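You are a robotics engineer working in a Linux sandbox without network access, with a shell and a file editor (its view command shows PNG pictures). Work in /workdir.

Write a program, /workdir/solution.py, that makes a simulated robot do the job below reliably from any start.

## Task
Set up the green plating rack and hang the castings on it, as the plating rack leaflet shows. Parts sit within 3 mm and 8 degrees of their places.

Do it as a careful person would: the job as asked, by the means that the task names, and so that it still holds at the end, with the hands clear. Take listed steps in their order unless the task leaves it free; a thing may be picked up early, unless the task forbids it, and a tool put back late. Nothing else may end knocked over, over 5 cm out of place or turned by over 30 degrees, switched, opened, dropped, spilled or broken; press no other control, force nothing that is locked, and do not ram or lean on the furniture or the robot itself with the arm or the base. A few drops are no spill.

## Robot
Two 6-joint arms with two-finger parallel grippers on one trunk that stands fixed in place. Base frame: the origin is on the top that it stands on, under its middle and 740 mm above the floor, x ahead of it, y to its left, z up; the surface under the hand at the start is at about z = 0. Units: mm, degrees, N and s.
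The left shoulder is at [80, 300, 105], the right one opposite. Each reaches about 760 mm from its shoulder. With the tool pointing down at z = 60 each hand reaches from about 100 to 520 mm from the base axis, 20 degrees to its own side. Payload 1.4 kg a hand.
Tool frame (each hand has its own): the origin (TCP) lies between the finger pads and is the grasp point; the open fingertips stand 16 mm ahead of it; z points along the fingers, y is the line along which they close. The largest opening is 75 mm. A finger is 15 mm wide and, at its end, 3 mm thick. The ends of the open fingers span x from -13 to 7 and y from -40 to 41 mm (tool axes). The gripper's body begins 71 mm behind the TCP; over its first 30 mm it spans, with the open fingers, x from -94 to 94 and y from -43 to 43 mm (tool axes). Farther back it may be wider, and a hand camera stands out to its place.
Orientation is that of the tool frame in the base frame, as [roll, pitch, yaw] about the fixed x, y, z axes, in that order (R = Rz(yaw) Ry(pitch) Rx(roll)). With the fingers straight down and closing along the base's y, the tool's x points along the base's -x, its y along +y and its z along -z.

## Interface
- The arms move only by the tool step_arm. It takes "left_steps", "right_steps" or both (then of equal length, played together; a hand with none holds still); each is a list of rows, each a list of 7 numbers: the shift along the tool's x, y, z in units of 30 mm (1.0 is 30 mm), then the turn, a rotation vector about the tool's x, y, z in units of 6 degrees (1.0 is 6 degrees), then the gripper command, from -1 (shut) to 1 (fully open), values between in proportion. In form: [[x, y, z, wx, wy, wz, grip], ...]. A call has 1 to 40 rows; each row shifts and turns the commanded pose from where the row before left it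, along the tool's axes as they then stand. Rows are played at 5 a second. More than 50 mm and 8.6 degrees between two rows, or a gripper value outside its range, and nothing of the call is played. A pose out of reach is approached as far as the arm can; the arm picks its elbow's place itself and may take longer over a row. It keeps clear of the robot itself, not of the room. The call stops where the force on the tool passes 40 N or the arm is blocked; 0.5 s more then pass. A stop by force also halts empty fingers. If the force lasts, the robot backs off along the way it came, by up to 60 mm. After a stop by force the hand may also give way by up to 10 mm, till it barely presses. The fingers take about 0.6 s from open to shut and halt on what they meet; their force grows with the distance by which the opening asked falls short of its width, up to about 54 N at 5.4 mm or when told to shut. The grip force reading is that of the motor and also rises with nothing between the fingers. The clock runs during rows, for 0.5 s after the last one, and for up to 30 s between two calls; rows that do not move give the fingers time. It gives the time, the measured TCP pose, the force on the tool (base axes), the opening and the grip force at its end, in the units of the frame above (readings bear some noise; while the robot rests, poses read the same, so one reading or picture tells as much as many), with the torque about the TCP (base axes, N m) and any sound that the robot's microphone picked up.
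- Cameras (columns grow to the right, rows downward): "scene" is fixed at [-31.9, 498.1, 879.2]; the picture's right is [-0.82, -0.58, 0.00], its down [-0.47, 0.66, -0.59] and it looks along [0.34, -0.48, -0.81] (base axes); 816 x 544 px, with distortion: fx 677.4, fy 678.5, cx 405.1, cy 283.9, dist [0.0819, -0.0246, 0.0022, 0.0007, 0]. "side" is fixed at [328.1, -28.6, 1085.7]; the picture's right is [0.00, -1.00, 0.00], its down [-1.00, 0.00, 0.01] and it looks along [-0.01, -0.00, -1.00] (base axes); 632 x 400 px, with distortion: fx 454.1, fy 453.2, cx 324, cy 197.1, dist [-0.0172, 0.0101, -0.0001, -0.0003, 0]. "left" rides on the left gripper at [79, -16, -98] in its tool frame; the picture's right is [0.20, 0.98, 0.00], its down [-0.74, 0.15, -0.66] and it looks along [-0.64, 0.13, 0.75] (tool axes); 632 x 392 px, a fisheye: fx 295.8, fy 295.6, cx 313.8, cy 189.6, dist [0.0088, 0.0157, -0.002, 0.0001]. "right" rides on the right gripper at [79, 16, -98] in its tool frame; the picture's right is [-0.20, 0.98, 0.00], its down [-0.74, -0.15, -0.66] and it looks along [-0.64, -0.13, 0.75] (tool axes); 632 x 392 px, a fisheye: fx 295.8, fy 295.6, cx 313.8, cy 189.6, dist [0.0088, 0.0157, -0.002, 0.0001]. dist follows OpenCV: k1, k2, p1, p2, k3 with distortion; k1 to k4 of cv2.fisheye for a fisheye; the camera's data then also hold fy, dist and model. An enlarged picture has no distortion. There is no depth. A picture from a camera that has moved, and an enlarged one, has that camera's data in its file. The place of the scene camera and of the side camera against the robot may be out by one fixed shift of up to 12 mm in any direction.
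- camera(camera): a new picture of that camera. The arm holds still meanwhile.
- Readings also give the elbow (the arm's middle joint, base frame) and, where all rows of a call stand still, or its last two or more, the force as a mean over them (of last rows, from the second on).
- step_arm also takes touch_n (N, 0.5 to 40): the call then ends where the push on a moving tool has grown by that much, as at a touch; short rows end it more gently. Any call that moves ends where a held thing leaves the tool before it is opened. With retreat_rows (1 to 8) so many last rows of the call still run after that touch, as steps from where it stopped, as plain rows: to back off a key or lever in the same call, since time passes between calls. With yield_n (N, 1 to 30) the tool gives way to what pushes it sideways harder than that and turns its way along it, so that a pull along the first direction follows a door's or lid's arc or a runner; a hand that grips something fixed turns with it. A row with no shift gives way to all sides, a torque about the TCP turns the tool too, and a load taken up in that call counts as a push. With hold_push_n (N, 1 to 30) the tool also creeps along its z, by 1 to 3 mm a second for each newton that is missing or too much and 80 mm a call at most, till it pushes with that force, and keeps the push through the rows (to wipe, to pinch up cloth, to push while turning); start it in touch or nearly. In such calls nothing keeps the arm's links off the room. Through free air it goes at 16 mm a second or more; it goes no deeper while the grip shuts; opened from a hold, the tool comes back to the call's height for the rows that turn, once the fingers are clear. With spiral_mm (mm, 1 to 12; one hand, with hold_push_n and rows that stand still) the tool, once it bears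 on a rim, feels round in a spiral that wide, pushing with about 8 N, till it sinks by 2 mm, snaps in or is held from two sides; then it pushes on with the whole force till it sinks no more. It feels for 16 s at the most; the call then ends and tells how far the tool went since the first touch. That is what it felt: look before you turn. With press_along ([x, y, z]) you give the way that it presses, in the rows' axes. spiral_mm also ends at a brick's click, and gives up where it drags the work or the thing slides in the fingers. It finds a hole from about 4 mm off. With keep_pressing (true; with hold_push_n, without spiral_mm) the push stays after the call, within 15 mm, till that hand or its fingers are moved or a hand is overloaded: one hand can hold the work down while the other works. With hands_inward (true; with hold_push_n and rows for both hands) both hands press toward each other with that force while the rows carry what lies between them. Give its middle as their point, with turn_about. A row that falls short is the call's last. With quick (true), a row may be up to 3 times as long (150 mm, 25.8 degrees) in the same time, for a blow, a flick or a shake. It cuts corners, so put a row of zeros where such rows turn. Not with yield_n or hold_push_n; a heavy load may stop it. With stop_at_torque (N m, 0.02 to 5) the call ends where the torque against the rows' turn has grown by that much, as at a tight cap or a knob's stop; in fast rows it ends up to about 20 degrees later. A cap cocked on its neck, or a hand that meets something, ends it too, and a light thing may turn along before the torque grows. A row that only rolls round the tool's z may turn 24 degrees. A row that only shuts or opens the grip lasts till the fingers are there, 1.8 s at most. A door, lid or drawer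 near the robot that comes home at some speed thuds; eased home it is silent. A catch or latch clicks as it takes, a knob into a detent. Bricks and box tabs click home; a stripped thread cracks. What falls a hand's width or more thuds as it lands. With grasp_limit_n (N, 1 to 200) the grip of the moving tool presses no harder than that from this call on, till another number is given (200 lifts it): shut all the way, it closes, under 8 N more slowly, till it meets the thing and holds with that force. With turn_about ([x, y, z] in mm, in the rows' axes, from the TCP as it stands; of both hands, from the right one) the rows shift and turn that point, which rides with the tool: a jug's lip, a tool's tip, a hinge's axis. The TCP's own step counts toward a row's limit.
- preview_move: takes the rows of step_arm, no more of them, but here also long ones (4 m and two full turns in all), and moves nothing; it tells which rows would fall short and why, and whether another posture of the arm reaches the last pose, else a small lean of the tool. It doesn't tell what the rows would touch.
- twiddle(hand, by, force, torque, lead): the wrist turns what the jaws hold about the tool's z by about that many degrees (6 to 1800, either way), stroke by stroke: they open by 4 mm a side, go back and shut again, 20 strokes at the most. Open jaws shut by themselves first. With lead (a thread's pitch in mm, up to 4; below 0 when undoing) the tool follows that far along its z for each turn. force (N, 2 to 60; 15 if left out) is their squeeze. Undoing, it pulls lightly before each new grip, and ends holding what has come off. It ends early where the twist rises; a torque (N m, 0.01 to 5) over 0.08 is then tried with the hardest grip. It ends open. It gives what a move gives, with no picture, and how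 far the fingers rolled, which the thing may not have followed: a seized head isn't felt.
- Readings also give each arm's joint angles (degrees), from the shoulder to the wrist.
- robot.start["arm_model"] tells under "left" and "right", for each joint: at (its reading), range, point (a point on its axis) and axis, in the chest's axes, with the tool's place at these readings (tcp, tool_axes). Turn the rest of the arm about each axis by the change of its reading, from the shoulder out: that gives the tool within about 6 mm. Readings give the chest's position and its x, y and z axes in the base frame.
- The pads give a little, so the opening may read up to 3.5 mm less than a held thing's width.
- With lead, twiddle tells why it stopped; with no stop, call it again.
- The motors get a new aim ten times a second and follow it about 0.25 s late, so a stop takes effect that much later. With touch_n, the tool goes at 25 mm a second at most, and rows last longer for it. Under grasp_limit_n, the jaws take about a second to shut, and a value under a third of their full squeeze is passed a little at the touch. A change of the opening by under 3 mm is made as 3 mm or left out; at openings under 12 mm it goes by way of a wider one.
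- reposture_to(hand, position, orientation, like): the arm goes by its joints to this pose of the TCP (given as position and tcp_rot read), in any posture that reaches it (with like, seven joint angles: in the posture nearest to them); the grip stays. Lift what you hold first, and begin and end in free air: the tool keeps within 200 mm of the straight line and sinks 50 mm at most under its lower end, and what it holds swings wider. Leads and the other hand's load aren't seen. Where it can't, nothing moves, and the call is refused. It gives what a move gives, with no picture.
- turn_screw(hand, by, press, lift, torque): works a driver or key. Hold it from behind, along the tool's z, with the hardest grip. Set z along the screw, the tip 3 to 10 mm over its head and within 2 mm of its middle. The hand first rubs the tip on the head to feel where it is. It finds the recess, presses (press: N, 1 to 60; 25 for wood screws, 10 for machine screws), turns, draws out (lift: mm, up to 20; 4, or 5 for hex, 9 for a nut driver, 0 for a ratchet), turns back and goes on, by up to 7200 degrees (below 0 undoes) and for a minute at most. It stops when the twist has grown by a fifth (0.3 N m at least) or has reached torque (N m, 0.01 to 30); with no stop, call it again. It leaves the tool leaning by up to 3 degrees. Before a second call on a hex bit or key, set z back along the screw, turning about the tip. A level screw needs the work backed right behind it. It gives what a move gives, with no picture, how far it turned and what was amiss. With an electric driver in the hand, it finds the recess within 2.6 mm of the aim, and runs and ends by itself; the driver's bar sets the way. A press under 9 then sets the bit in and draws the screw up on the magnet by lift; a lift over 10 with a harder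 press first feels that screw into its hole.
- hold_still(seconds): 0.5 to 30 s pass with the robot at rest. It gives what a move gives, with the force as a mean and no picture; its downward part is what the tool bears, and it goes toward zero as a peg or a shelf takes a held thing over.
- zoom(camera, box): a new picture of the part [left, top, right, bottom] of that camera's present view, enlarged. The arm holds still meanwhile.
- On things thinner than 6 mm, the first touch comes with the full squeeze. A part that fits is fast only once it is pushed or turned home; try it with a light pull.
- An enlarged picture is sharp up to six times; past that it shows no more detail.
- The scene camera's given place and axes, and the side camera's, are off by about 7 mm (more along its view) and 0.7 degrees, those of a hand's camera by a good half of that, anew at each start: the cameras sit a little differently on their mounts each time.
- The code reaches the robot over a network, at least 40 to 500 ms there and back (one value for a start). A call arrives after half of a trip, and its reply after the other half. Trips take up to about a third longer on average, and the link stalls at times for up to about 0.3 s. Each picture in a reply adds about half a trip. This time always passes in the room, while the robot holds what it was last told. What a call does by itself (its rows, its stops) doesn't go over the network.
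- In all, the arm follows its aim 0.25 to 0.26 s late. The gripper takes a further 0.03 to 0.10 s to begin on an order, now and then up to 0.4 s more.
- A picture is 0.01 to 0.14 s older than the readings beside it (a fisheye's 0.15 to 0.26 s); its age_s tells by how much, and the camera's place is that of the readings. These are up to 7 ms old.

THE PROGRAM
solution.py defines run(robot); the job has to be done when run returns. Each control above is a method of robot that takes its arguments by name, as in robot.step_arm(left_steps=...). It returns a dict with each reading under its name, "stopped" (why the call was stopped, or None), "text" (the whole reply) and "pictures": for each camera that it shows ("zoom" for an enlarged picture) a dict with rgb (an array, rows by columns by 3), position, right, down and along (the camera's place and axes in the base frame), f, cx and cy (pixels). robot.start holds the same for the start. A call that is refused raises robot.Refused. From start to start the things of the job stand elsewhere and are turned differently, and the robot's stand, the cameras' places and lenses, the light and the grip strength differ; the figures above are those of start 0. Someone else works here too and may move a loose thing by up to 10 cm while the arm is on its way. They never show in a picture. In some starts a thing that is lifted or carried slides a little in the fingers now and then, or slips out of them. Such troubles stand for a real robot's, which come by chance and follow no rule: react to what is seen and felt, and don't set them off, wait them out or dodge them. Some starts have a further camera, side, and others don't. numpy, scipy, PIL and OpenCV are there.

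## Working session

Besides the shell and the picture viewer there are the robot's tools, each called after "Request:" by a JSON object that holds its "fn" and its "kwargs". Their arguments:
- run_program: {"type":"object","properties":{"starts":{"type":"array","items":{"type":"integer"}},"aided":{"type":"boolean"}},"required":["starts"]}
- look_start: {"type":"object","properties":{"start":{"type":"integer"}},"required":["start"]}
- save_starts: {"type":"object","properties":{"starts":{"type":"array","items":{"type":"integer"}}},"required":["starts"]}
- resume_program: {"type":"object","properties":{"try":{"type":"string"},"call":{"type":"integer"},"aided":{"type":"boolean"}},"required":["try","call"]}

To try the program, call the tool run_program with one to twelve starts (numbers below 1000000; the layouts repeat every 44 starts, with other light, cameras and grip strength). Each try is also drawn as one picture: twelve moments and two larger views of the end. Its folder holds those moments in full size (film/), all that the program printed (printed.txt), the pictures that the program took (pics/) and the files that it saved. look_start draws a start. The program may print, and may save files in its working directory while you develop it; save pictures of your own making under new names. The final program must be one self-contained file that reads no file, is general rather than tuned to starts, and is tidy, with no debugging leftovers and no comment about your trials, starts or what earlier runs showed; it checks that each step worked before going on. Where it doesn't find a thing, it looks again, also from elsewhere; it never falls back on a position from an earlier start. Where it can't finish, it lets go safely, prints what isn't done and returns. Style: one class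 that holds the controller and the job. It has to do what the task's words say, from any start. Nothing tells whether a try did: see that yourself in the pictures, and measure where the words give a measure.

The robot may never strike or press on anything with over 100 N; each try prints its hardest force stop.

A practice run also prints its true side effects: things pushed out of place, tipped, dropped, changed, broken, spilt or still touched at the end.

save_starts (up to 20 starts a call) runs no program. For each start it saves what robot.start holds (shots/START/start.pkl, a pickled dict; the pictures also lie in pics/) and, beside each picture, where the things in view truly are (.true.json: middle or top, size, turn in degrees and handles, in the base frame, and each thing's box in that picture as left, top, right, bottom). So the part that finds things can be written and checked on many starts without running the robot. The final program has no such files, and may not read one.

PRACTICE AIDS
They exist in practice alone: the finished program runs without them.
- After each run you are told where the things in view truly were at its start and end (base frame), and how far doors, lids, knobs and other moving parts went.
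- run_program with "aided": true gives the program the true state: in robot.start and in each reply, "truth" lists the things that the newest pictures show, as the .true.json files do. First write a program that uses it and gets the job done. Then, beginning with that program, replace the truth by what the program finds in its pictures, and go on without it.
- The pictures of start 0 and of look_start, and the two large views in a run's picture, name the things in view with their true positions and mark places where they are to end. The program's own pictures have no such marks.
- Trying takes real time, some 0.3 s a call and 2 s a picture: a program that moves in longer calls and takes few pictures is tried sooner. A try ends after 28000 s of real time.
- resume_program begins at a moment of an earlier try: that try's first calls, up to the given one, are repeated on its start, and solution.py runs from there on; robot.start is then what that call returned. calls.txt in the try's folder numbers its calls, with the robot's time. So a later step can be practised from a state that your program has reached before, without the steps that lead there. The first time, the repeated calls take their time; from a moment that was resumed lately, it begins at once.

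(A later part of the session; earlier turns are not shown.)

```bash
cd /workdir && awk '$2>200 && $2<530' runs/059_start541/calls.txt | awk '{printf "%s:%s%s ", $1, int($2), substr($4,1,1)}'; echo; python3 pz.py 59.541 l 60 135; ls runs/059_start541/pics | sed 's/[0-9]*_//' | sort | uniq -c; cat runs/059_start541/pics/080_zoom.json
```

```text
94:203s 95:203z 96:205s 97:206s 98:210s 99:210z 100:214s 101:217s 102:219s 103:221s 104:224s 105:225s 106:228s 107:229r 108:231s 109:232z 110:235s 111:236z 112:238s 113:239s 114:243s 115:243z 116:252s 117:254s 118:254z 119:257s 120:257z 121:257z 122:260s 123:262s 124:265s 125:270s 126:270z 127:270z 128:272s 129:275s 130:275z 131:275z 132:278r 133:285s 134:285z 135:289s 136:289z 137:291s 138:292s 139:296s 140:296z 141:299s 142:302s 143:303r 144:305s 145:307s 146:312s 147:315s 148:315z 149:316z 150:317z 151:317z 152:317z 153:318z 154:319z 155:319z 156:320z 157:321z 158:321z 159:322z 160:322z 161:323z 162:324z 163:326s 164:327r 165:332s 166:332z 167:335s 168:336z 169:338s 170:339s 171:342s 172:343z 173:352s 174:359s 175:364s 176:364z 177:367s 178:367z 179:368z 180:371s 181:372s 182:375s 183:377s 184:379s 185:382s 186:387s 187:387z 188:387z 189:392s 190:394s 191:396s 192:396z 193:405s 194:408s 195:408z 196:418s 197:420s 198:421z 199:430s 200:433s 201:433z 202:442s 203:445s 204:446z 205:455s 206:458s 207:458z 208:467s 209:470s 210:470z 211:479s 212:482s 213:483z 214:488s 215:491s 216:493s 217:495s 218:498s 219:500s 220:502s 221:509s 222:513s 223:514z 224:514z 225:514z 226:515z 227:516z 228:516z 229:517z 230:518z 231:518z 232:519z 233:519z 234:520z 235:521z 236:523r 237:529s 238:529z 
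357 60:T 61:S 62:S 63:S 64:S 65:S 66:S 67:S 69:T 70:T 71:T 72:T 73:T 77:S 78:T 79:S 80:T 81:T 86:h(220,215,143) 88:h(218,216,108) 93:h(218,216,144) 97:h(304,198,196) 99:h(126,-205,261) 100:h(312,200,183) 108:h(126,-205,261) 109:h(311,200,163) 112:h(126,-205,261) 113:h(312,209,193) 117:h(230,266,163) 119:h(229,266,128) 124:h(228,267,164)
      1 left.json
      1 left.png
      1 right.json
      1 right.png
      1 scene.json
      1 scene.png
      1 side.json
      1 side.png
    357 zoom.json
    357 zoom.png
{"position": [87.5, 39.6, 1020.8], "right": [-0.4735, -0.8808, 0.0], "down": [-0.8593, 0.4619, -0.2195], "along": [0.1934, -0.104, -0.9756], "f": 2644.7, "cx": 498.2, "cy": -79.8, "age_s": 0.076}
```

```bash
cd /workdir && python3 pz.py 59.541 l 124 260; sed -n '/def lift/,/def bring/p' src/p5.py
```

```text
357 124:h(228,267,164) 135:h(171,143,142) 138:h(172,142,108) 142:h(172,142,144) 146:h(349,198,245) 148:h(126,-205,261) 149:h(357,199,233) 155:h(126,-205,261) 156:h(357,200,213) 159:h(126,-205,261) 160:h(358,208,239) 164:h(234,326,163) 166:h(233,326,127) 170:h(234,326,165) 179:S 180:T 181:S 182:T 183:S 184:S 185:S 187:S 188:S 189:S 190:T 191:T 192:T 193:T 194:T 198:h(191,248,157) 200:h(191,248,121) 205:h(191,247,156) 210:h(293,173,196) 212:h(217,-80,397) 213:h(298,164,183) 222:h(217,-80,397) 223:h(301,171,161) 227:h(293,171,194) 231:h(128,288,255) 234:h(291,168,194) 238:h(127,288,256) 241:h(291,168,194) 245:h(127,288,255) 248:h(296,174,195) 252:h(128,287,255)
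    def lift(self, arm):
        """Brings the part that a hand has just closed on clear of the table, or out of its seat."""
        tool, seat = self.tool_pose(arm), arm.held.seat
        if seat:
            arm.held.seat = seat.thing = None
            arm.way_out = self.way_in(seat.kind, tool, True)[-2::-1]
            self.back_out(arm)
        else:
            heights = [height for height in (20, 45) if leeway(self.solve(arm, frame(z=height) @ tool)) > 0]
            self.glide(arm, [frame(z=max(heights, default=10)) @ tool], 10., free=False)
            arm.way_out = []
        if arm.held.kind not in RADIUS or not self.holds_well(arm):
            self.sight_held(arm)

    def let_go(self, arm):
        self.carry_along()
        thing, arm.held = arm.held, None
        thing.on_rack = inv(self.rack.pose) @ thing.pose
        self.set_grip(arm, arm.width + SPARE_OPENING[bool(thing.seat)])
        arm.way_out = [self.tool_pose(arm) @ frame(z=-BACK_OFF)]
        if thing.seat and thing.kind in RADIUS:  # it rolls to the middle of its prong, and the fingers follow it there
            aside = np.clip((inv(self.rack.pose) @ thing.pose - thing.seat.pose)[1, 3], -4, 4)
            follow = frame(*self.rack.pose[:3, :3] @ [-1.5, .6 - aside, 0]) @ self.tool_pose(arm)
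            arm.way_out = [follow @ frame(z=-back) for back in (1.5, BACK_OFF)]
        self.back_out(arm)

    def back_out(self, arm):
        """Leaves the way it came.  A held part is first raised on the spot, so that it catches on nothing."""
        poses, arm.way_out = [pose for pose in arm.way_out if leeway(self.solve(arm, pose)) > 0], []
        if poses and arm.held:
            tool = self.tool_pose(arm)
            raised = frame(z=max(0, (poses.pop(0) - tool)[2, 3])) @ tool
            self.glide(arm, [raised], 5., free=False)
            self.settle(arm, raised, frame(*raised[:3, 3]), [4, 3, 2.5, 5, 5, 5], False)
        if poses:
            self.glide(arm, poses, 10., free=False)

    def touch_down(self, arm, target):
        """Lowers the tool through `target` until it stays behind its command; gives how high above it that is."""
        for height in (2, -3, -8, -13):
            self.glide(arm, [frame(z=height) @ target], 3., free=False)
            reached = self.tool_pose(arm)[2, 3] - target[2, 3]
            if reached > height + 3:
                break
        return reached

    def set_down(self, arm, places):
        """Sets the held part on the table, at the handiest of these places; one that has tipped is swung down."""
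        thing, places = arm.held, list(places)
        swung = [inv(grasp.pose) for grasp in GRASPS[thing.kind] if thing.kind in RADIUS]
        for hold in (arm.hold, arm.first_hold, *swung):
            grasp = Bag(pose=inv(hold), width=arm.width)
            reaches = (self.best_release(arm, thing, pose, grasp) for pose in places)
            if reach := cheapest(itertools.islice(filter(None, reaches), 15)):
                break
        else:
            raise Setback(f'no room to set the {thing.kind} down')
        target, tip = reach.tool, twist(arm.hold @ inv(hold)) * (thing.kind not in RADIUS)
        lowest = min(SHAPES[thing.kind].balls[:, :3], key=lambda point: apply(target @ arm.hold, point)[2])
        ends = [apply(target @ frame(*share * tip) @ hold, lowest) for share in np.linspace(1, 0, 6)]
        swing = [frame(*ends[-1] - end) @ target for end in ends if ends[-1][2] - end[2] > 10] + [frame(z=10) @ target]
        self.make_way(arm, target)
        self.travel(arm, self.solve(arm, frame(z=25 / len(swing)) @ swing[0]))
        arm.way_out = [frame(z=35) @ target]
        self.glide(arm, swing, free=False)
        self.settle(arm, swing[-1], frame(*(swing[-1] @ hold)[:3, 3]), [5, 5, 8, 1.5, 1.5, 5], False)
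        if self.touch_down(arm, target) > 12:
            self.open_table[map_cells(apply(target @ hold, SHAPES[thing.kind].balls[:, :3]))] = False
            raise Setback(f'something is in the way of the {thing.kind}')
        self.drive(arm, [arm.q + self.errors[arm.part][12:18] * arm.play], 3., free=False)  # eases the pressure
        self.in_doubt |= hold is not arm.hold
        arm.hold = hold
        self.let_go(arm)
        thing.pose = frame(*(thing.pose - target @ hold)[:2, 3]) @ reach.pose
        self.set_aside.append((thing.kind, thing.pose))

    def bring(self, arm, place, tolerance=None, about=np.eye(4), look=False, pace=6., free=True):
```

```bash
cd /workdir && python3 pz.py 59.541 164 166 170 179 180 198 200 205 210 212 213 222 223 227 231 234 238 241 245 248
```

```text
(no output)
```

View /workdir/m.png

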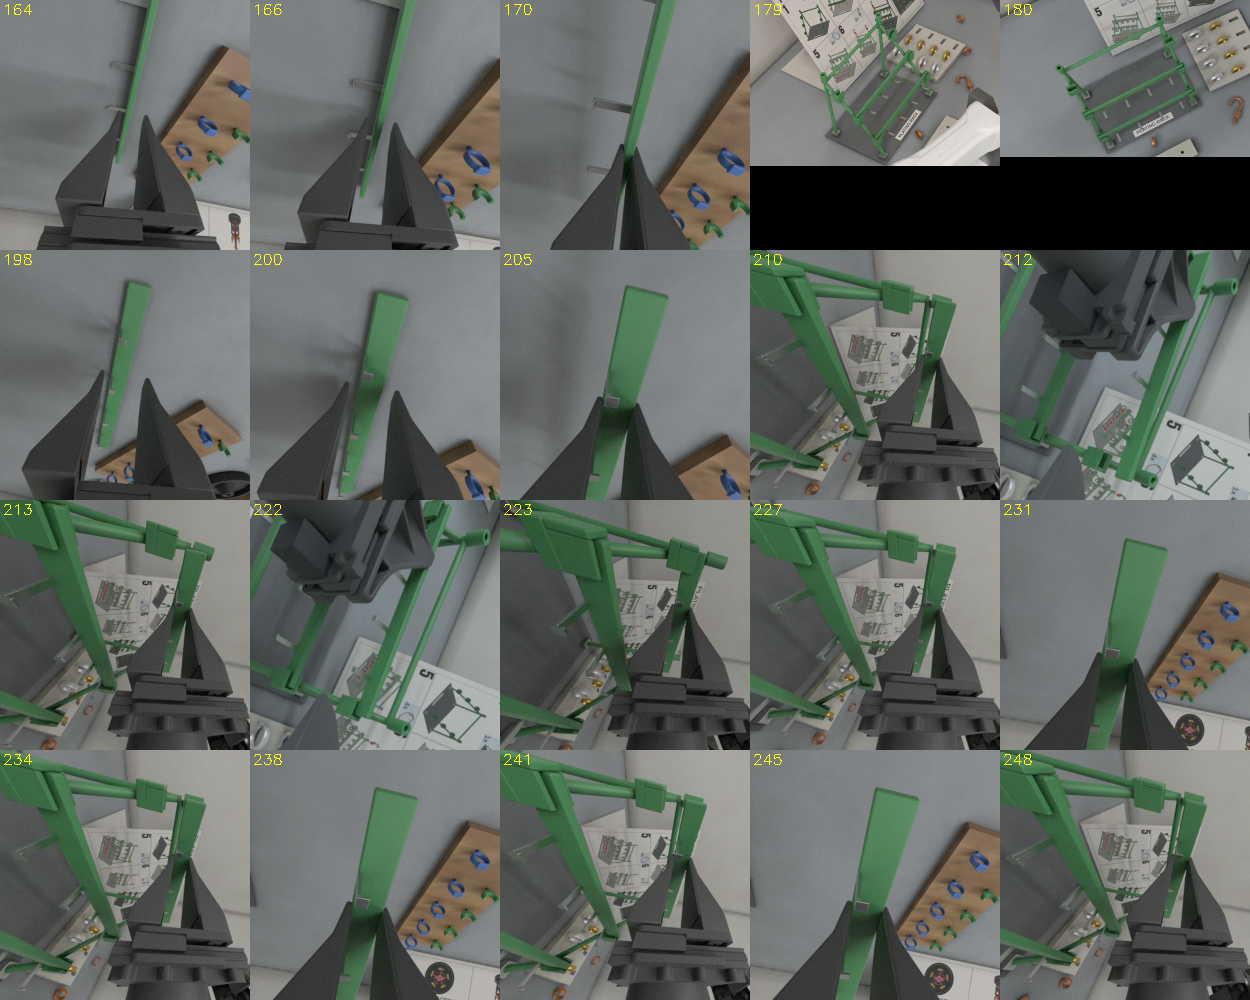

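```bash
cd /workdir && cat > solution.py <<'EOF'
def run(robot):
    s = robot.start
    print(s['text'][:900])
    print(s['stopped'])
    for c in ('scene', 'side', 'left'):
        r = robot.camera(camera=c)
    print([ (t.get('name'), t.get('middle'), t.get('turn')) for t in robot.camera(camera='scene').get('truth', []) if 'bar' in str(t)])
EOF
```

```text
(no output)
```

Request:
{"fn": "resume_program", "kwargs": {"try": "059_start541", "call": 141, "aided": true}}

```text
start 541: the program ran to its end; ended at 301 s after 4 calls; force stops 0; side effects: rack bar is still touched; picture: runs/061_start541/film.png
truly, at the start (base frame, mm): plating rack frame middle [390.0, 40.0, 108.0], turned -90.0 degrees; pronged bar middle [381.0, 210.0, 9.0], turned -4.0 degrees; pronged bar middle [309.0, 270.0, 9.0], turned -1.0 degrees; pronged bar middle [311.0, 342.0, 9.0], turned 9.0 degrees; cast ring middle [379.0, -356.0, 12.0], turned 168.0 degrees; cast ring middle [278.0, 57.0, 12.0], turned -22.0 degrees; cast ring middle [96.0, 10.0, 12.0], turned -81.0 degrees; cast ring middle [303.0, -248.0, 12.0], turned 55.0 degrees; cast medium hoop middle [340.0, -197.0, 20.0], turned -93.0 degrees; cast medium hoop middle [380.0, -199.0, 20.0], turned -93.0 degrees; cast medium hoop middle [420.0, -201.0, 20.0], turned -93.0 degrees; cast medium hoop middle [460.0, -203.0, 20.0], turned -93.0 degrees; cast large hoop middle [342.0, -141.0, 23.0], turned -93.0 degrees; cast large hoop middle [382.0, -143.0, 23.0], turned -93.0 degrees; cast large hoop middle [422.0, -145.0, 23.0], turned -93.0 degrees; cast large hoop middle [462.0, -147.0, 23.0], turned -93.0 degrees
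truly, at the end (base frame, mm): plating rack frame middle [390.0, 40.0, 108.0], turned -90.0 degrees; pronged bar middle [319.0, 41.0, 71.0], turned -90.0 degrees; pronged bar middle [364.0, 41.0, 121.0], turned -90.0 degrees; pronged bar middle [313.0, 309.0, 44.0], turned 29.0 degrees; cast ring middle [379.0, -356.0, 12.0], turned 168.0 degrees; cast ring middle [278.0, 57.0, 12.0], turned -22.0 degrees; cast ring middle [96.0, 10.0, 12.0], turned -81.0 degrees; cast ring middle [303.0, -248.0, 12.0], turned 55.0 degrees; cast medium hoop middle [340.0, -197.0, 20.0], turned -93.0 degrees; cast medium hoop middle [380.0, -199.0, 20.0], turned -93.0 degrees; cast medium hoop middle [420.0, -201.0, 20.0], turned -93.0 degrees; cast medium hoop middle [460.0, -203.0, 20.0], turned -93.0 degrees; cast large hoop middle [342.0, -141.0, 23.0], turned -93.0 degrees; cast large hoop middle [382.0, -143.0, 23.0], turned -93.0 degrees; cast large hoop middle [422.0, -145.0, 23.0], turned -93.0 degrees; cast large hoop middle [462.0, -147.0, 23.0], turned -93.0 degrees
t: 299.4
left_position: [307.6, 320.4, 57.7]
left_tcp_rot: [179.6, 2.2, -150.6]
left_force: [2.9, 0.8, -0.7]
left_moment: [-0.04, 0.03, -0.04]
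left_gripper_width: 5.3
left_grip_force: 56.8
left_joint angles: [-7.7, 4.1, 0.0, 115.5, 58.6, 91.2, 21.7]
left_elbow: [98.0, 305.1, 368.0]
right_position: [228.1, -173.5, 193.7]
right_tcp_rot: [146.8, 14.7, 175.1]
right_force: [2.2, -0.3, 2.0]
right_moment: [-0.07, 0.02, 0.0]
right_gripper_width: 75.0
right_grip_force: 0.1
right_joint angles: [11.9, -27.5, 0.0, 115.7, 67.8, 62.4, 18.3]
right_elbow: [-39.9, -321.0, 339.1]
left joints allow a turn about the tool's z of: [150.0, -100.0]
chest position: [0.2, -0.1, 104.9]
chest axes: [[1.0, 0.0, 0.0], [0.0, 1.0, 0.0], [0.0, 0.0, 1.0]]
None
[('pronged bar', None, None), ('pronged bar', None, None), ('pronged bar', None, None)]
```

```bash
cd /workdir && cat > solution.py <<'EOF'
def run(robot):
    s = robot.start
    print([l for l in s['text'].split('\n') if not l.startswith(('right', 'chest'))])
    print(s['stopped'])
    for c in ('scene', 'side', 'left'):
        r = robot.camera(camera=c)
EOF
sed -n '/    def drive/,/    def gap(/p' src/p3.py
```

```text
    def drive(self, arm, path, pace=30., free=True):
        """Moves smoothly through these joint readings, by up to `pace` mm a row, aiming ahead by the joints' lag."""
        self.get_in_step(arm)
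        aims, lengths, q, play, slack = [arm.aim], [0.], arm.q, arm.play, self.errors[arm.part][12:18]
        for target in path:
            change = target - q - slack * play
            way = np.sign(change) * (abs(change) > .6 * LEAST_STEP)
            before, q, play = q, np.where(way, target - slack * way, q), np.where(way, way, play)
            taut = before + self.lag(arm, before, .7 * way)
            aims.append(np.where(way * (aims[-1] - taut) > 0, aims[-1], taut))
            aim, least = q + self.lag(arm, q, way), aims[-1] + np.clip(q - before, -.4, .4) * .7
            aims.append(np.clip(np.where(way * (least - aim) > 0, least, aim), LOWEST, HIGHEST))
        for a, b in zip(aims, aims[1:]):
            poses = [chain(arm.side, q)[-1] for q in np.linspace(a, b, 7)]
            steps = np.array([twist(inv(c) @ d) for c, d in zip(poses, poses[1:])]) * [1, 1, 1, 5, 5, 5]
            lengths.append(lengths[-1] + 6 * norm(steps.reshape(-1, 3), axis=1).max() + 1e-6)
        times = np.linspace(0, 1, 4 + int(1.5 * lengths[-1] / pace))[1:]
        along = lengths[-1] * np.r_[times ** 2 * (3 - 2 * times), 1]
        self.play_rows(arm, list(np.array([np.interp(along, lengths, column) for column in np.transpose(aims)]).T))
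        self.learn_lag(arm, free * way * (way * (arm.q - before) > .25))

    def glide(self, arm, poses, pace=8., free=True):
        """Moves the tool through these poses in straight lines."""
        here, path = self.tool_pose(arm), []
        for pose in poses:
            change = twist(inv(here) @ pose)
            shares = np.linspace(0, 1, 2 + int(max(norm(change[:3]) / 30, norm(change[3:]) / 6)))[1:]
            path += [self.solve(arm, here @ frame(*share * change)) for share in shares]
            here = pose
        if leeway(np.array(path)).min() < -1:
            raise Setback(f'out of reach of the {arm.name} arm')
        self.drive(arm, path, pace, free)

    def settle(self, arm, target, about, tolerance, free=True):
        """Nudges the fewest joints until the tool is at `target`, within a tolerance given in the frame `about`."""
        rider, tolerance, misses = inv(target) @ about, np.array(tolerance, float), [np.inf] * 3
        for _ in range(6 if free else 3):
            here = self.tool_pose(arm) @ rider
            miss = twist(inv(here) @ about) / tolerance
            misses.append(norm(miss))
            if abs(miss).max() < 1 or misses[-1] > .9 * misses[-4 if free else -3]:
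                return
            rows = np.kron(np.eye(2), here[:3, :3].T) @ jacobian(chain(arm.side, arm.q), here[:3, 3])
            rows /= tolerance[:, None]
            choices, noise = [(miss @ miss, np.zeros(6))], self.lag_terms(arm, arm.q, np.zeros(6))[1]
            for used in list(itertools.product((False, True), repeat=6))[1:]:
                step = np.linalg.lstsq(rows * used, miss, rcond=None)[0] * used
                step = np.sign(step) * np.maximum(abs(step), LEAST_STEP)
                scatter = np.sum(rows * used @ noise * rows * used)
                choices.append((np.sum((miss - rows @ step) ** 2) + .6 * scatter, step))
            step = min(choices, key=lambda choice: choice[0])[1]
            if not step.any():
                return
            self.drive(arm, [arm.q + self.errors[arm.part][12:18] * arm.play + step], 5., free)

    def set_grip(self, arm, opening):
        self.get_in_step(arm)
        arm.grip = float(np.clip(opening, 0, 75))
        self.play_rows(arm, [arm.aim] * 3)

    def get_in_step(self, arm, afresh=False):
        """Gives the arm a command that is known exactly, since rows only count from the last one and drift."""
        if arm.in_step and not afresh:
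            return
        aim, doubt = np.clip(arm.q, LOWEST + .5, HIGHEST - .5), 0.
        pose = chain(arm.side, aim)[-1]
        turned = Rotation.from_matrix(pose[:3, :3]).as_euler('xyz', degrees=True)
        try:
            self.read(self.robot.reposture_to(hand=arm.name, position=pose[:3, 3].tolist(),
                                              orientation=turned.tolist(), like=arm.told))
        except self.robot.Refused:
            if arm.in_step:
                return
            doubt = 6.
        arm.aim, arm.in_step, arm.lag = aim, True, np.r_[arm.lag[:-3], 0, 0, 0]
        arm.lag_cov[-3:], arm.lag_cov[:, -3:] = 0, 0
        arm.lag_cov[-3:, -3:] = doubt ** 2 * np.eye(3)

    # ------------------------------------------------------------ keeping clear

    def body_balls(self, arm, q, tool, opening, first_link=10):
        hand = hand_balls(arm.side, round(opening))
        return np.vstack([np.c_[apply(tool, hand[:, :3]), hand[:, 3]], link_balls(chain(arm.side, q))[first_link:]])

    def other(self, arm):
        return self.arms[arm.side > 0]

    def robot_balls(self, arms):
        """Balls that cover the mast and, with the room that the robot keeps around them, these arms as they stand."""
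        balls = np.vstack([np.zeros((0, 4))]
                          + [self.body_balls(arm, arm.q, self.tool_pose(arm), 75, 0) for arm in arms])
        balls[balls[:, 3] < 1, 3] = 20
        return np.vstack([MAST, balls[balls[:, 3] > 6] + [0, 0, 0, self.arm_room]])

    def body_gap(self, arm, q):
        """The distance from the open hand to its upper arm, to the feet of arms and mast, and to former stops."""
        frames = chain(arm.side, q)
        hand, own = self.body_balls(arm, q, frames[-1], 75, -5), np.vstack([link_balls(frames)[:10], MAST[:4], FEET])
        return min([(cdist(hand[:, :3], own[:, :3]) - hand[:, 3:] - own[:, 3]).min()]
                   + [norm((q - bump) * REACH) / 2 - 10 for bump in arm.bumps])

    def clutter_gap(self, balls, cautious):
        """The distance to things that are not the job's.  They are taken to slope, or to be sheer if `cautious`."""
        depth, tall = self.clutter_depth[map_cells(balls)], self.clutter_tall[map_cells(balls)]
        above = np.where(tall, balls[:, 2] - 330 if cautious else (balls[:, 2] - 12 - 1.45 * depth) / 1.76, np.inf)
        return (np.maximum(-depth, np.minimum(above, balls[:, 2] - 22)) - balls[:, 3]).min()

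    def gaps(self, balls, others, ignored=(), enough=10., cautious=False):
        """The distances from these balls to the table, the walls, the clutter, the balls `others` and each thing."""
        sides = (-balls[:, :2] @ self.walls[:, :2].T - self.walls[:, 2]).min(1, initial=1e3) - .6 * balls[:, 3]
        low, high = (balls[:, :3] - balls[:, 3:]).min(0), (balls[:, :3] + balls[:, 3:]).max(0)
        others = others[box_distance(others[:, :3] - (low + high) / 2, (high - low) / 2) < others[:, 3] + enough]
        gaps = [(balls[:, 2] - balls[:, 3]).min(), (sides - balls[:, 3]).min(),
                *(self.clutter_gap(balls, sheer) for sheer in range(1 + cautious)),
                (cdist(balls[:, :3], others[:, :3]) - balls[:, 3:] - others[:, 3]).min(initial=enough)]
        for thing in self.things:
            shape = SHAPES[thing.kind]
            middle, size = apply(thing.pose, shape.middle), abs(thing.pose[:3, :3]) @ shape.half + 25
            near = (middle + size > low).all() and (middle - size < high).all() and all(thing is not x for x in ignored)
            gaps.append(gap_to(shape, thing.pose, balls, enough) if near else enough)
        return np.minimum(enough, gaps)

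    def gap(self, *arguments, **options):
```

Request:
{"fn": "resume_program", "kwargs": {"try": "059_start541", "call": 142, "aided": true}}

```text
start 541: the program ran to its end; ended at 303 s after 3 calls; force stops 0; side effects: rack bar is still touched; picture: runs/062_start541/film.png
truly, at the start (base frame, mm): plating rack frame middle [390.0, 40.0, 108.0], turned -90.0 degrees; pronged bar middle [381.0, 210.0, 9.0], turned -4.0 degrees; pronged bar middle [309.0, 270.0, 9.0], turned -1.0 degrees; pronged bar middle [311.0, 342.0, 9.0], turned 9.0 degrees; cast ring middle [379.0, -356.0, 12.0], turned 168.0 degrees; cast ring middle [278.0, 57.0, 12.0], turned -22.0 degrees; cast ring middle [96.0, 10.0, 12.0], turned -81.0 degrees; cast ring middle [303.0, -248.0, 12.0], turned 55.0 degrees; cast medium hoop middle [340.0, -197.0, 20.0], turned -93.0 degrees; cast medium hoop middle [380.0, -199.0, 20.0], turned -93.0 degrees; cast medium hoop middle [420.0, -201.0, 20.0], turned -93.0 degrees; cast medium hoop middle [460.0, -203.0, 20.0], turned -93.0 degrees; cast large hoop middle [342.0, -141.0, 23.0], turned -93.0 degrees; cast large hoop middle [382.0, -143.0, 23.0], turned -93.0 degrees; cast large hoop middle [422.0, -145.0, 23.0], turned -93.0 degrees; cast large hoop middle [462.0, -147.0, 23.0], turned -93.0 degrees
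truly, at the end (base frame, mm): plating rack frame middle [390.0, 40.0, 108.0], turned -90.0 degrees; pronged bar middle [319.0, 41.0, 71.0], turned -90.0 degrees; pronged bar middle [364.0, 41.0, 121.0], turned -90.0 degrees; pronged bar middle [313.0, 309.0, 19.0], turned 30.0 degrees; cast ring middle [379.0, -356.0, 12.0], turned 168.0 degrees; cast ring middle [278.0, 57.0, 12.0], turned -22.0 degrees; cast ring middle [96.0, 10.0, 12.0], turned -81.0 degrees; cast ring middle [303.0, -248.0, 12.0], turned 55.0 degrees; cast medium hoop middle [340.0, -197.0, 20.0], turned -93.0 degrees; cast medium hoop middle [380.0, -199.0, 20.0], turned -93.0 degrees; cast medium hoop middle [420.0, -201.0, 20.0], turned -93.0 degrees; cast medium hoop middle [460.0, -203.0, 20.0], turned -93.0 degrees; cast large hoop middle [342.0, -141.0, 23.0], turned -93.0 degrees; cast large hoop middle [382.0, -143.0, 23.0], turned -93.0 degrees; cast large hoop middle [422.0, -145.0, 23.0], turned -93.0 degrees; cast large hoop middle [462.0, -147.0, 23.0], turned -93.0 degrees
['t: 302.2', 'left_position: [306.6, 319.1, 31.9]', 'left_tcp_rot: [179.8, 1.8, -149.8]', 'left_force: [-0.5, 0.0, 0.4]', 'left_moment: [0.05, 0.05, -0.03]', 'left_gripper_width: 5.3', 'left_grip_force: 56.8', 'left_joint angles: [-7.7, 5.9, 0.0, 119.7, 52.8, 90.9, 22.4]', 'left_elbow: [107.0, 306.1, 368.0]', "left joints allow a turn about the tool's z of: [150.0, -100.0]"]
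None
```

```bash
cd /workdir && sed -n 138,149p runs/059_start541/calls.txt; sed -n '/    def read(/,/    def drive/p' src/p3.py | grep -n -A42 "def play_rows"; sed -n '/    def read(/,/^$/p' src/p3.py
```

```text
138 292.9 s step_arm
139 296.2 s step_arm
140 296.4 s zoom
141 299.4 s step_arm
142 302.6 s step_arm
143 303.6 s reposture_to
144 305.1 s step_arm
145 307.5 s step_arm
146 312.6 s step_arm
147 315.6 s step_arm
148 315.9 s zoom
149 316.4 s zoom
51:    def play_rows(self, arm, aims, **options):
52-        poses = [chain(arm.side, q)[-1] for q in [arm.aim] + aims]
53-        rows = [[*map(float, twist(inv(a) @ b) / [30, 30, 30, 6, 6, 6]), arm.grip / 37.5 - 1]
54-                for a, b in zip(poses, poses[1:])]
55-        for first in range(0, len(rows), 40):
56-            reply = self.robot.step_arm(**{arm.name + '_steps': rows[first:first + 40]}, **options)
57-            self.read(reply)
58-            arm.aim = aims[first:first + 40][-1]
59-            halted = reply['stopped'] or 'short' in reply['text']
60-            if halted and 'left the tool' not in reply['text'] or 'leant' in reply['text']:
61-                arm.bumps.append(arm.q)
62-            if halted:
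63-                arm.in_step, self.busy = False, None
64-                if 'other arm' in reply['text']:
65-                    self.arm_room = min(self.arm_room + 8, 54)
66-                if "robot's body" in reply['text']:
67-                    arm.body_room = min(arm.body_room + 6, 30)
68-                raise Setback(f"the {arm.name} arm stopped: {reply['stopped'] or 'a row fell short'}")
69-
70-    def drive(self, arm, path, pace=30., free=True):
    def read(self, reply):
        for arm in self.arms:
            arm.told = [float(angle) for angle in reply[arm.name + '_joint angles']]
            q = (np.delete(arm.told, 2) - [0, 0, 0, 0, 90, 0]) * [-arm.side, 1, 1, 1, -arm.side, -arm.side]
            frames = chain(arm.side, q)
            rows = jacobian(frames, frames[-1, :3, 3])[:3]
            q += rows.T @ np.linalg.solve(rows @ rows.T + np.eye(3), reply[arm.name + '_position'] - frames[-1, :3, 3])
            arm.play = np.clip(arm.play + np.where(abs(q - arm.q) > .08, q - arm.q, 0) / .18, -1, 1)
            arm.q, arm.opening = q, reply[arm.name + '_gripper_width']
```

Request:
{"fn": "resume_program", "kwargs": {"try": "059_start541", "call": 144, "aided": true}}

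```text
start 541: the program ran to its end; ended at 306 s after 3 calls; force stops 0; side effects: none; picture: runs/063_start541/film.png
truly, at the start (base frame, mm): plating rack frame middle [390.0, 40.0, 108.0], turned -90.0 degrees; pronged bar middle [381.0, 210.0, 9.0], turned -4.0 degrees; pronged bar middle [309.0, 270.0, 9.0], turned -1.0 degrees; pronged bar middle [311.0, 342.0, 9.0], turned 9.0 degrees; cast ring middle [379.0, -356.0, 12.0], turned 168.0 degrees; cast ring middle [278.0, 57.0, 12.0], turned -22.0 degrees; cast ring middle [96.0, 10.0, 12.0], turned -81.0 degrees; cast ring middle [303.0, -248.0, 12.0], turned 55.0 degrees; cast medium hoop middle [340.0, -197.0, 20.0], turned -93.0 degrees; cast medium hoop middle [380.0, -199.0, 20.0], turned -93.0 degrees; cast medium hoop middle [420.0, -201.0, 20.0], turned -93.0 degrees; cast medium hoop middle [460.0, -203.0, 20.0], turned -93.0 degrees; cast large hoop middle [342.0, -141.0, 23.0], turned -93.0 degrees; cast large hoop middle [382.0, -143.0, 23.0], turned -93.0 degrees; cast large hoop middle [422.0, -145.0, 23.0], turned -93.0 degrees; cast large hoop middle [462.0, -147.0, 23.0], turned -93.0 degrees
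truly, at the end (base frame, mm): plating rack frame middle [390.0, 40.0, 108.0], turned -90.0 degrees; pronged bar middle [319.0, 41.0, 71.0], turned -90.0 degrees; pronged bar middle [364.0, 41.0, 121.0], turned -90.0 degrees; pronged bar middle [313.0, 309.0, 9.0], turned 30.0 degrees; cast ring middle [379.0, -356.0, 12.0], turned 168.0 degrees; cast ring middle [278.0, 57.0, 12.0], turned -22.0 degrees; cast ring middle [96.0, 10.0, 12.0], turned -81.0 degrees; cast ring middle [303.0, -248.0, 12.0], turned 55.0 degrees; cast medium hoop middle [340.0, -197.0, 20.0], turned -93.0 degrees; cast medium hoop middle [380.0, -199.0, 20.0], turned -93.0 degrees; cast medium hoop middle [420.0, -201.0, 20.0], turned -93.0 degrees; cast medium hoop middle [460.0, -203.0, 20.0], turned -93.0 degrees; cast large hoop middle [342.0, -141.0, 23.0], turned -93.0 degrees; cast large hoop middle [382.0, -143.0, 23.0], turned -93.0 degrees; cast large hoop middle [422.0, -145.0, 23.0], turned -93.0 degrees; cast large hoop middle [462.0, -147.0, 23.0], turned -93.0 degrees
['t: 304.5', 'left_position: [306.3, 319.4, 32.2]', 'left_tcp_rot: [179.6, 1.8, -149.9]', 'left_force: [-1.1, -0.2, -1.3]', 'left_mean force: [-0.55, 0.15, -0.73]', 'left_moment: [0.0, -0.03, 0.02]', 'left_gripper_width: 16.2', 'left_grip_force: 0.0', 'left_joint angles: [-7.7, 5.9, 0.0, 119.7, 52.9, 91.0, 22.4]', 'left_elbow: [107.0, 305.9, 368.0]', "left joints allow a turn about the tool's z of: [150.0, -100.0]"]
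None
```

```bash
cd /workdir && python3 pz.py 59.541 l 252 560 | tr ' ' '\n' | grep h | tr '\n' ' '; cat t6.py; sed -n '/def bring/,/def hang_casting/p' src/p5.py
```

```text
252:h(128,287,255) 278:h(306,259,157) 280:h(306,259,121) 285:h(305,259,156) 289:h(291,171,194) 293:h(127,288,254) 296:h(298,180,194) 299:h(128,289,256) 303:h(305,189,195) 306:h(128,288,255) 309:h(306,189,195) 313:h(128,288,255) 316:h(307,190,196) 319:h(128,288,256) 345:h(215,302,158) 348:h(215,302,123) 352:h(215,300,158) 356:h(290,172,194) 360:h(128,289,255) 363:h(294,176,193) 366:h(128,288,256) 369:h(299,181,195) 373:h(127,289,256) 376:h(300,183,194) 379:h(127,289,256) 383:h(305,188,195) 386:h(128,289,255) 413:h(351,257,158) 415:h(351,256,121) 419:h(351,257,157) 424:h(295,175,193) 427:h(128,289,255) 430:h(295,174,194) 433:h(128,289,255) 437:h(295,173,194) 440:h(128,288,255) 443:h(295,174,194) 446:h(127,288,255) 449:h(295,174,195) 453:h(127,288,255) 479:h(267,299,158) 481:h(266,300,122) 486:h(267,299,158) 490:h(290,121,194) 492:h(296,-274,352) 493:h(291,103,185) 500:h(296,-274,352) 501:h(296,119,160) 504:h(296,-274,352) 505:h(269,120,163) 515:h(217,44,94) 517:h(216,42,60) 524:h(237,94,202) 528:h(219,-252,254) 529:h(276,92,196) 532:h(219,-252,254) 533:h(277,95,190) 537:h(219,-252,254) 538:h(257,90,207) 542:h(201,-167,82) 544:h(203,-162,47) 550:h(233,81,195) 554:h(133,306,251) 555:h(273,79,189) 559:h(133,306,251) NOSIDE=False;MAXBAD=40;ATTEMPTS=12
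def main(j):
    for n in j.fixed: j.overview(n)
    for a in j.arms: j.raise_arm(a)
    j.get_ready();sp=j.seat_part;g=np.random.default_rng(int(j.rack.pose[0,3]*10));done=[]
    def f(arm,seat):
        if any(s is seat for s in done): return sp(arm,seat)
        reach=j.best_seating(arm,seat,Bag(pose=inv(arm.hold),width=arm.width))
        if not reach: return sp(arm,seat)
        j.make_way(arm,reach.tool);goal=j.solve(arm,j.way_in(seat.kind,reach.tool,True)[0])
        path=j.route(arm,goal,13,True) or j.route(arm,goal,9)
        if not path: return sp(arm,seat)
        P=[arm.q]+path;L=np.r_[0,np.cumsum([norm((a-b)*REACH) for a,b in zip(P,P[1:])])];s=L[-1]*g.uniform(.25,1)
        q=np.array([np.interp(s,L,c) for c in np.transpose(P)]);j.drive(arm,[p for p,l in zip(P[1:],L[1:]) if l<s]+[q],24.)
        done.append(seat);p=(inv(j.rack.pose)@j.tool_pose(arm)@arm.hold)[:3,3];j.set_grip(arm,arm.width+10);raise Setback(f'DROP {seat.kind} at {p.round()}')
    j.seat_part=f
    try: j.complete(j.seats[:3])
    finally: del j.seat_part
    def bring(self, arm, place, tolerance=None, about=np.eye(4), look=False, pace=6., free=True):
        """Brings the held part to a pose in the rack's frame, looking anew if asked; tells whether it got there."""
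        self.glide(arm, [self.rack.pose @ place @ inv(arm.hold)], pace, free)
        if norm(self.held_miss(arm, place, inv(arm.hold))[:3]) > 7:
            return False
        hold = arm.hold
        if look:
            self.sight_at_rack(arm, arm.held, free)
        if not tolerance:
            return True
        if norm(twist(inv(hold) @ arm.hold)[3:]) > 12:  # too much to make up for so near to the rack
            arm.hold = hold
            return False
        point = self.rack.pose @ frame(*(place @ about)[:3, 3])
        self.settle(arm, self.rack.pose @ place @ inv(arm.hold), point, tolerance, free)
        return (abs(self.held_miss(arm, place, about)) < np.add(tolerance, 1.3)).all()

    def held_miss(self, arm, place, about=np.eye(4)):
        """How far the held part's point `about` is from where it would be at `place`, in the rack's axes."""
        point = self.rack.pose @ frame(*(place @ about)[:3, 3])
        return twist(inv(point) @ self.tool_pose(arm) @ arm.hold @ inv(self.rack.pose @ place) @ point)

    def lay_bar(self, arm, place):
        """Dips the bar's near end into its pocket, slides it to the pocket's end wall, and lowers the far end."""
        end = np.sign(inv(arm.hold)[1, 3])
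        corner = frame(0, end * 115.5, -9)

        def tilted(along, up, tilt):
            return place @ corner @ frame(0, end * along, up, rx=-end * tilt) @ inv(corner)

        return (self.bring(arm, tilted(-5.5, 23, 3), look=True)
                and self.bring(arm, tilted(-5.5, 18.5, 3), [.6, 2, 1.8, .8, 2, .5], corner)
                and self.bring(arm, tilted(-5, 9, 3), [.8, 3, 2.5, .8, 2, .4], frame(y=-end * 60), free=False)
                and self.bring(arm, tilted(2, 8, 3), pace=3., free=False)
                and self.bring(arm, tilted(1.5, 0, 0), pace=3., look=True, free=False)
                and abs(self.held_miss(arm, place)[2:4]) @ [1, 2] < 9)

    def hang_casting(self, arm, place):
```

```bash
cd /workdir && cat > t8.py <<'EOF'
NOSIDE=False;MAXBAD=40;ATTEMPTS=5
def main(j):
    for n in j.fixed: j.overview(n)
    for a in j.arms: j.attempt(j.raise_arm,a)
    j.get_ready()
    j.complete(j.seats[:2])
    j.survey();plan=j.plan(j.seats[2]);arm=plan.arm
    j.pick(arm,plan.thing,plan.grasp);pose=plan.thing.pose.copy();j.lift(arm)
    j.glide(arm,[pose@frame(z=30,ry=35)@inv(arm.hold),pose@frame(z=20,ry=35)@inv(arm.hold)])
    j.set_grip(arm,30);j.recover()
    j.complete(j.seats[:3])
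EOF
./mk.sh t8.py
```

```text
2569 solution.py
```

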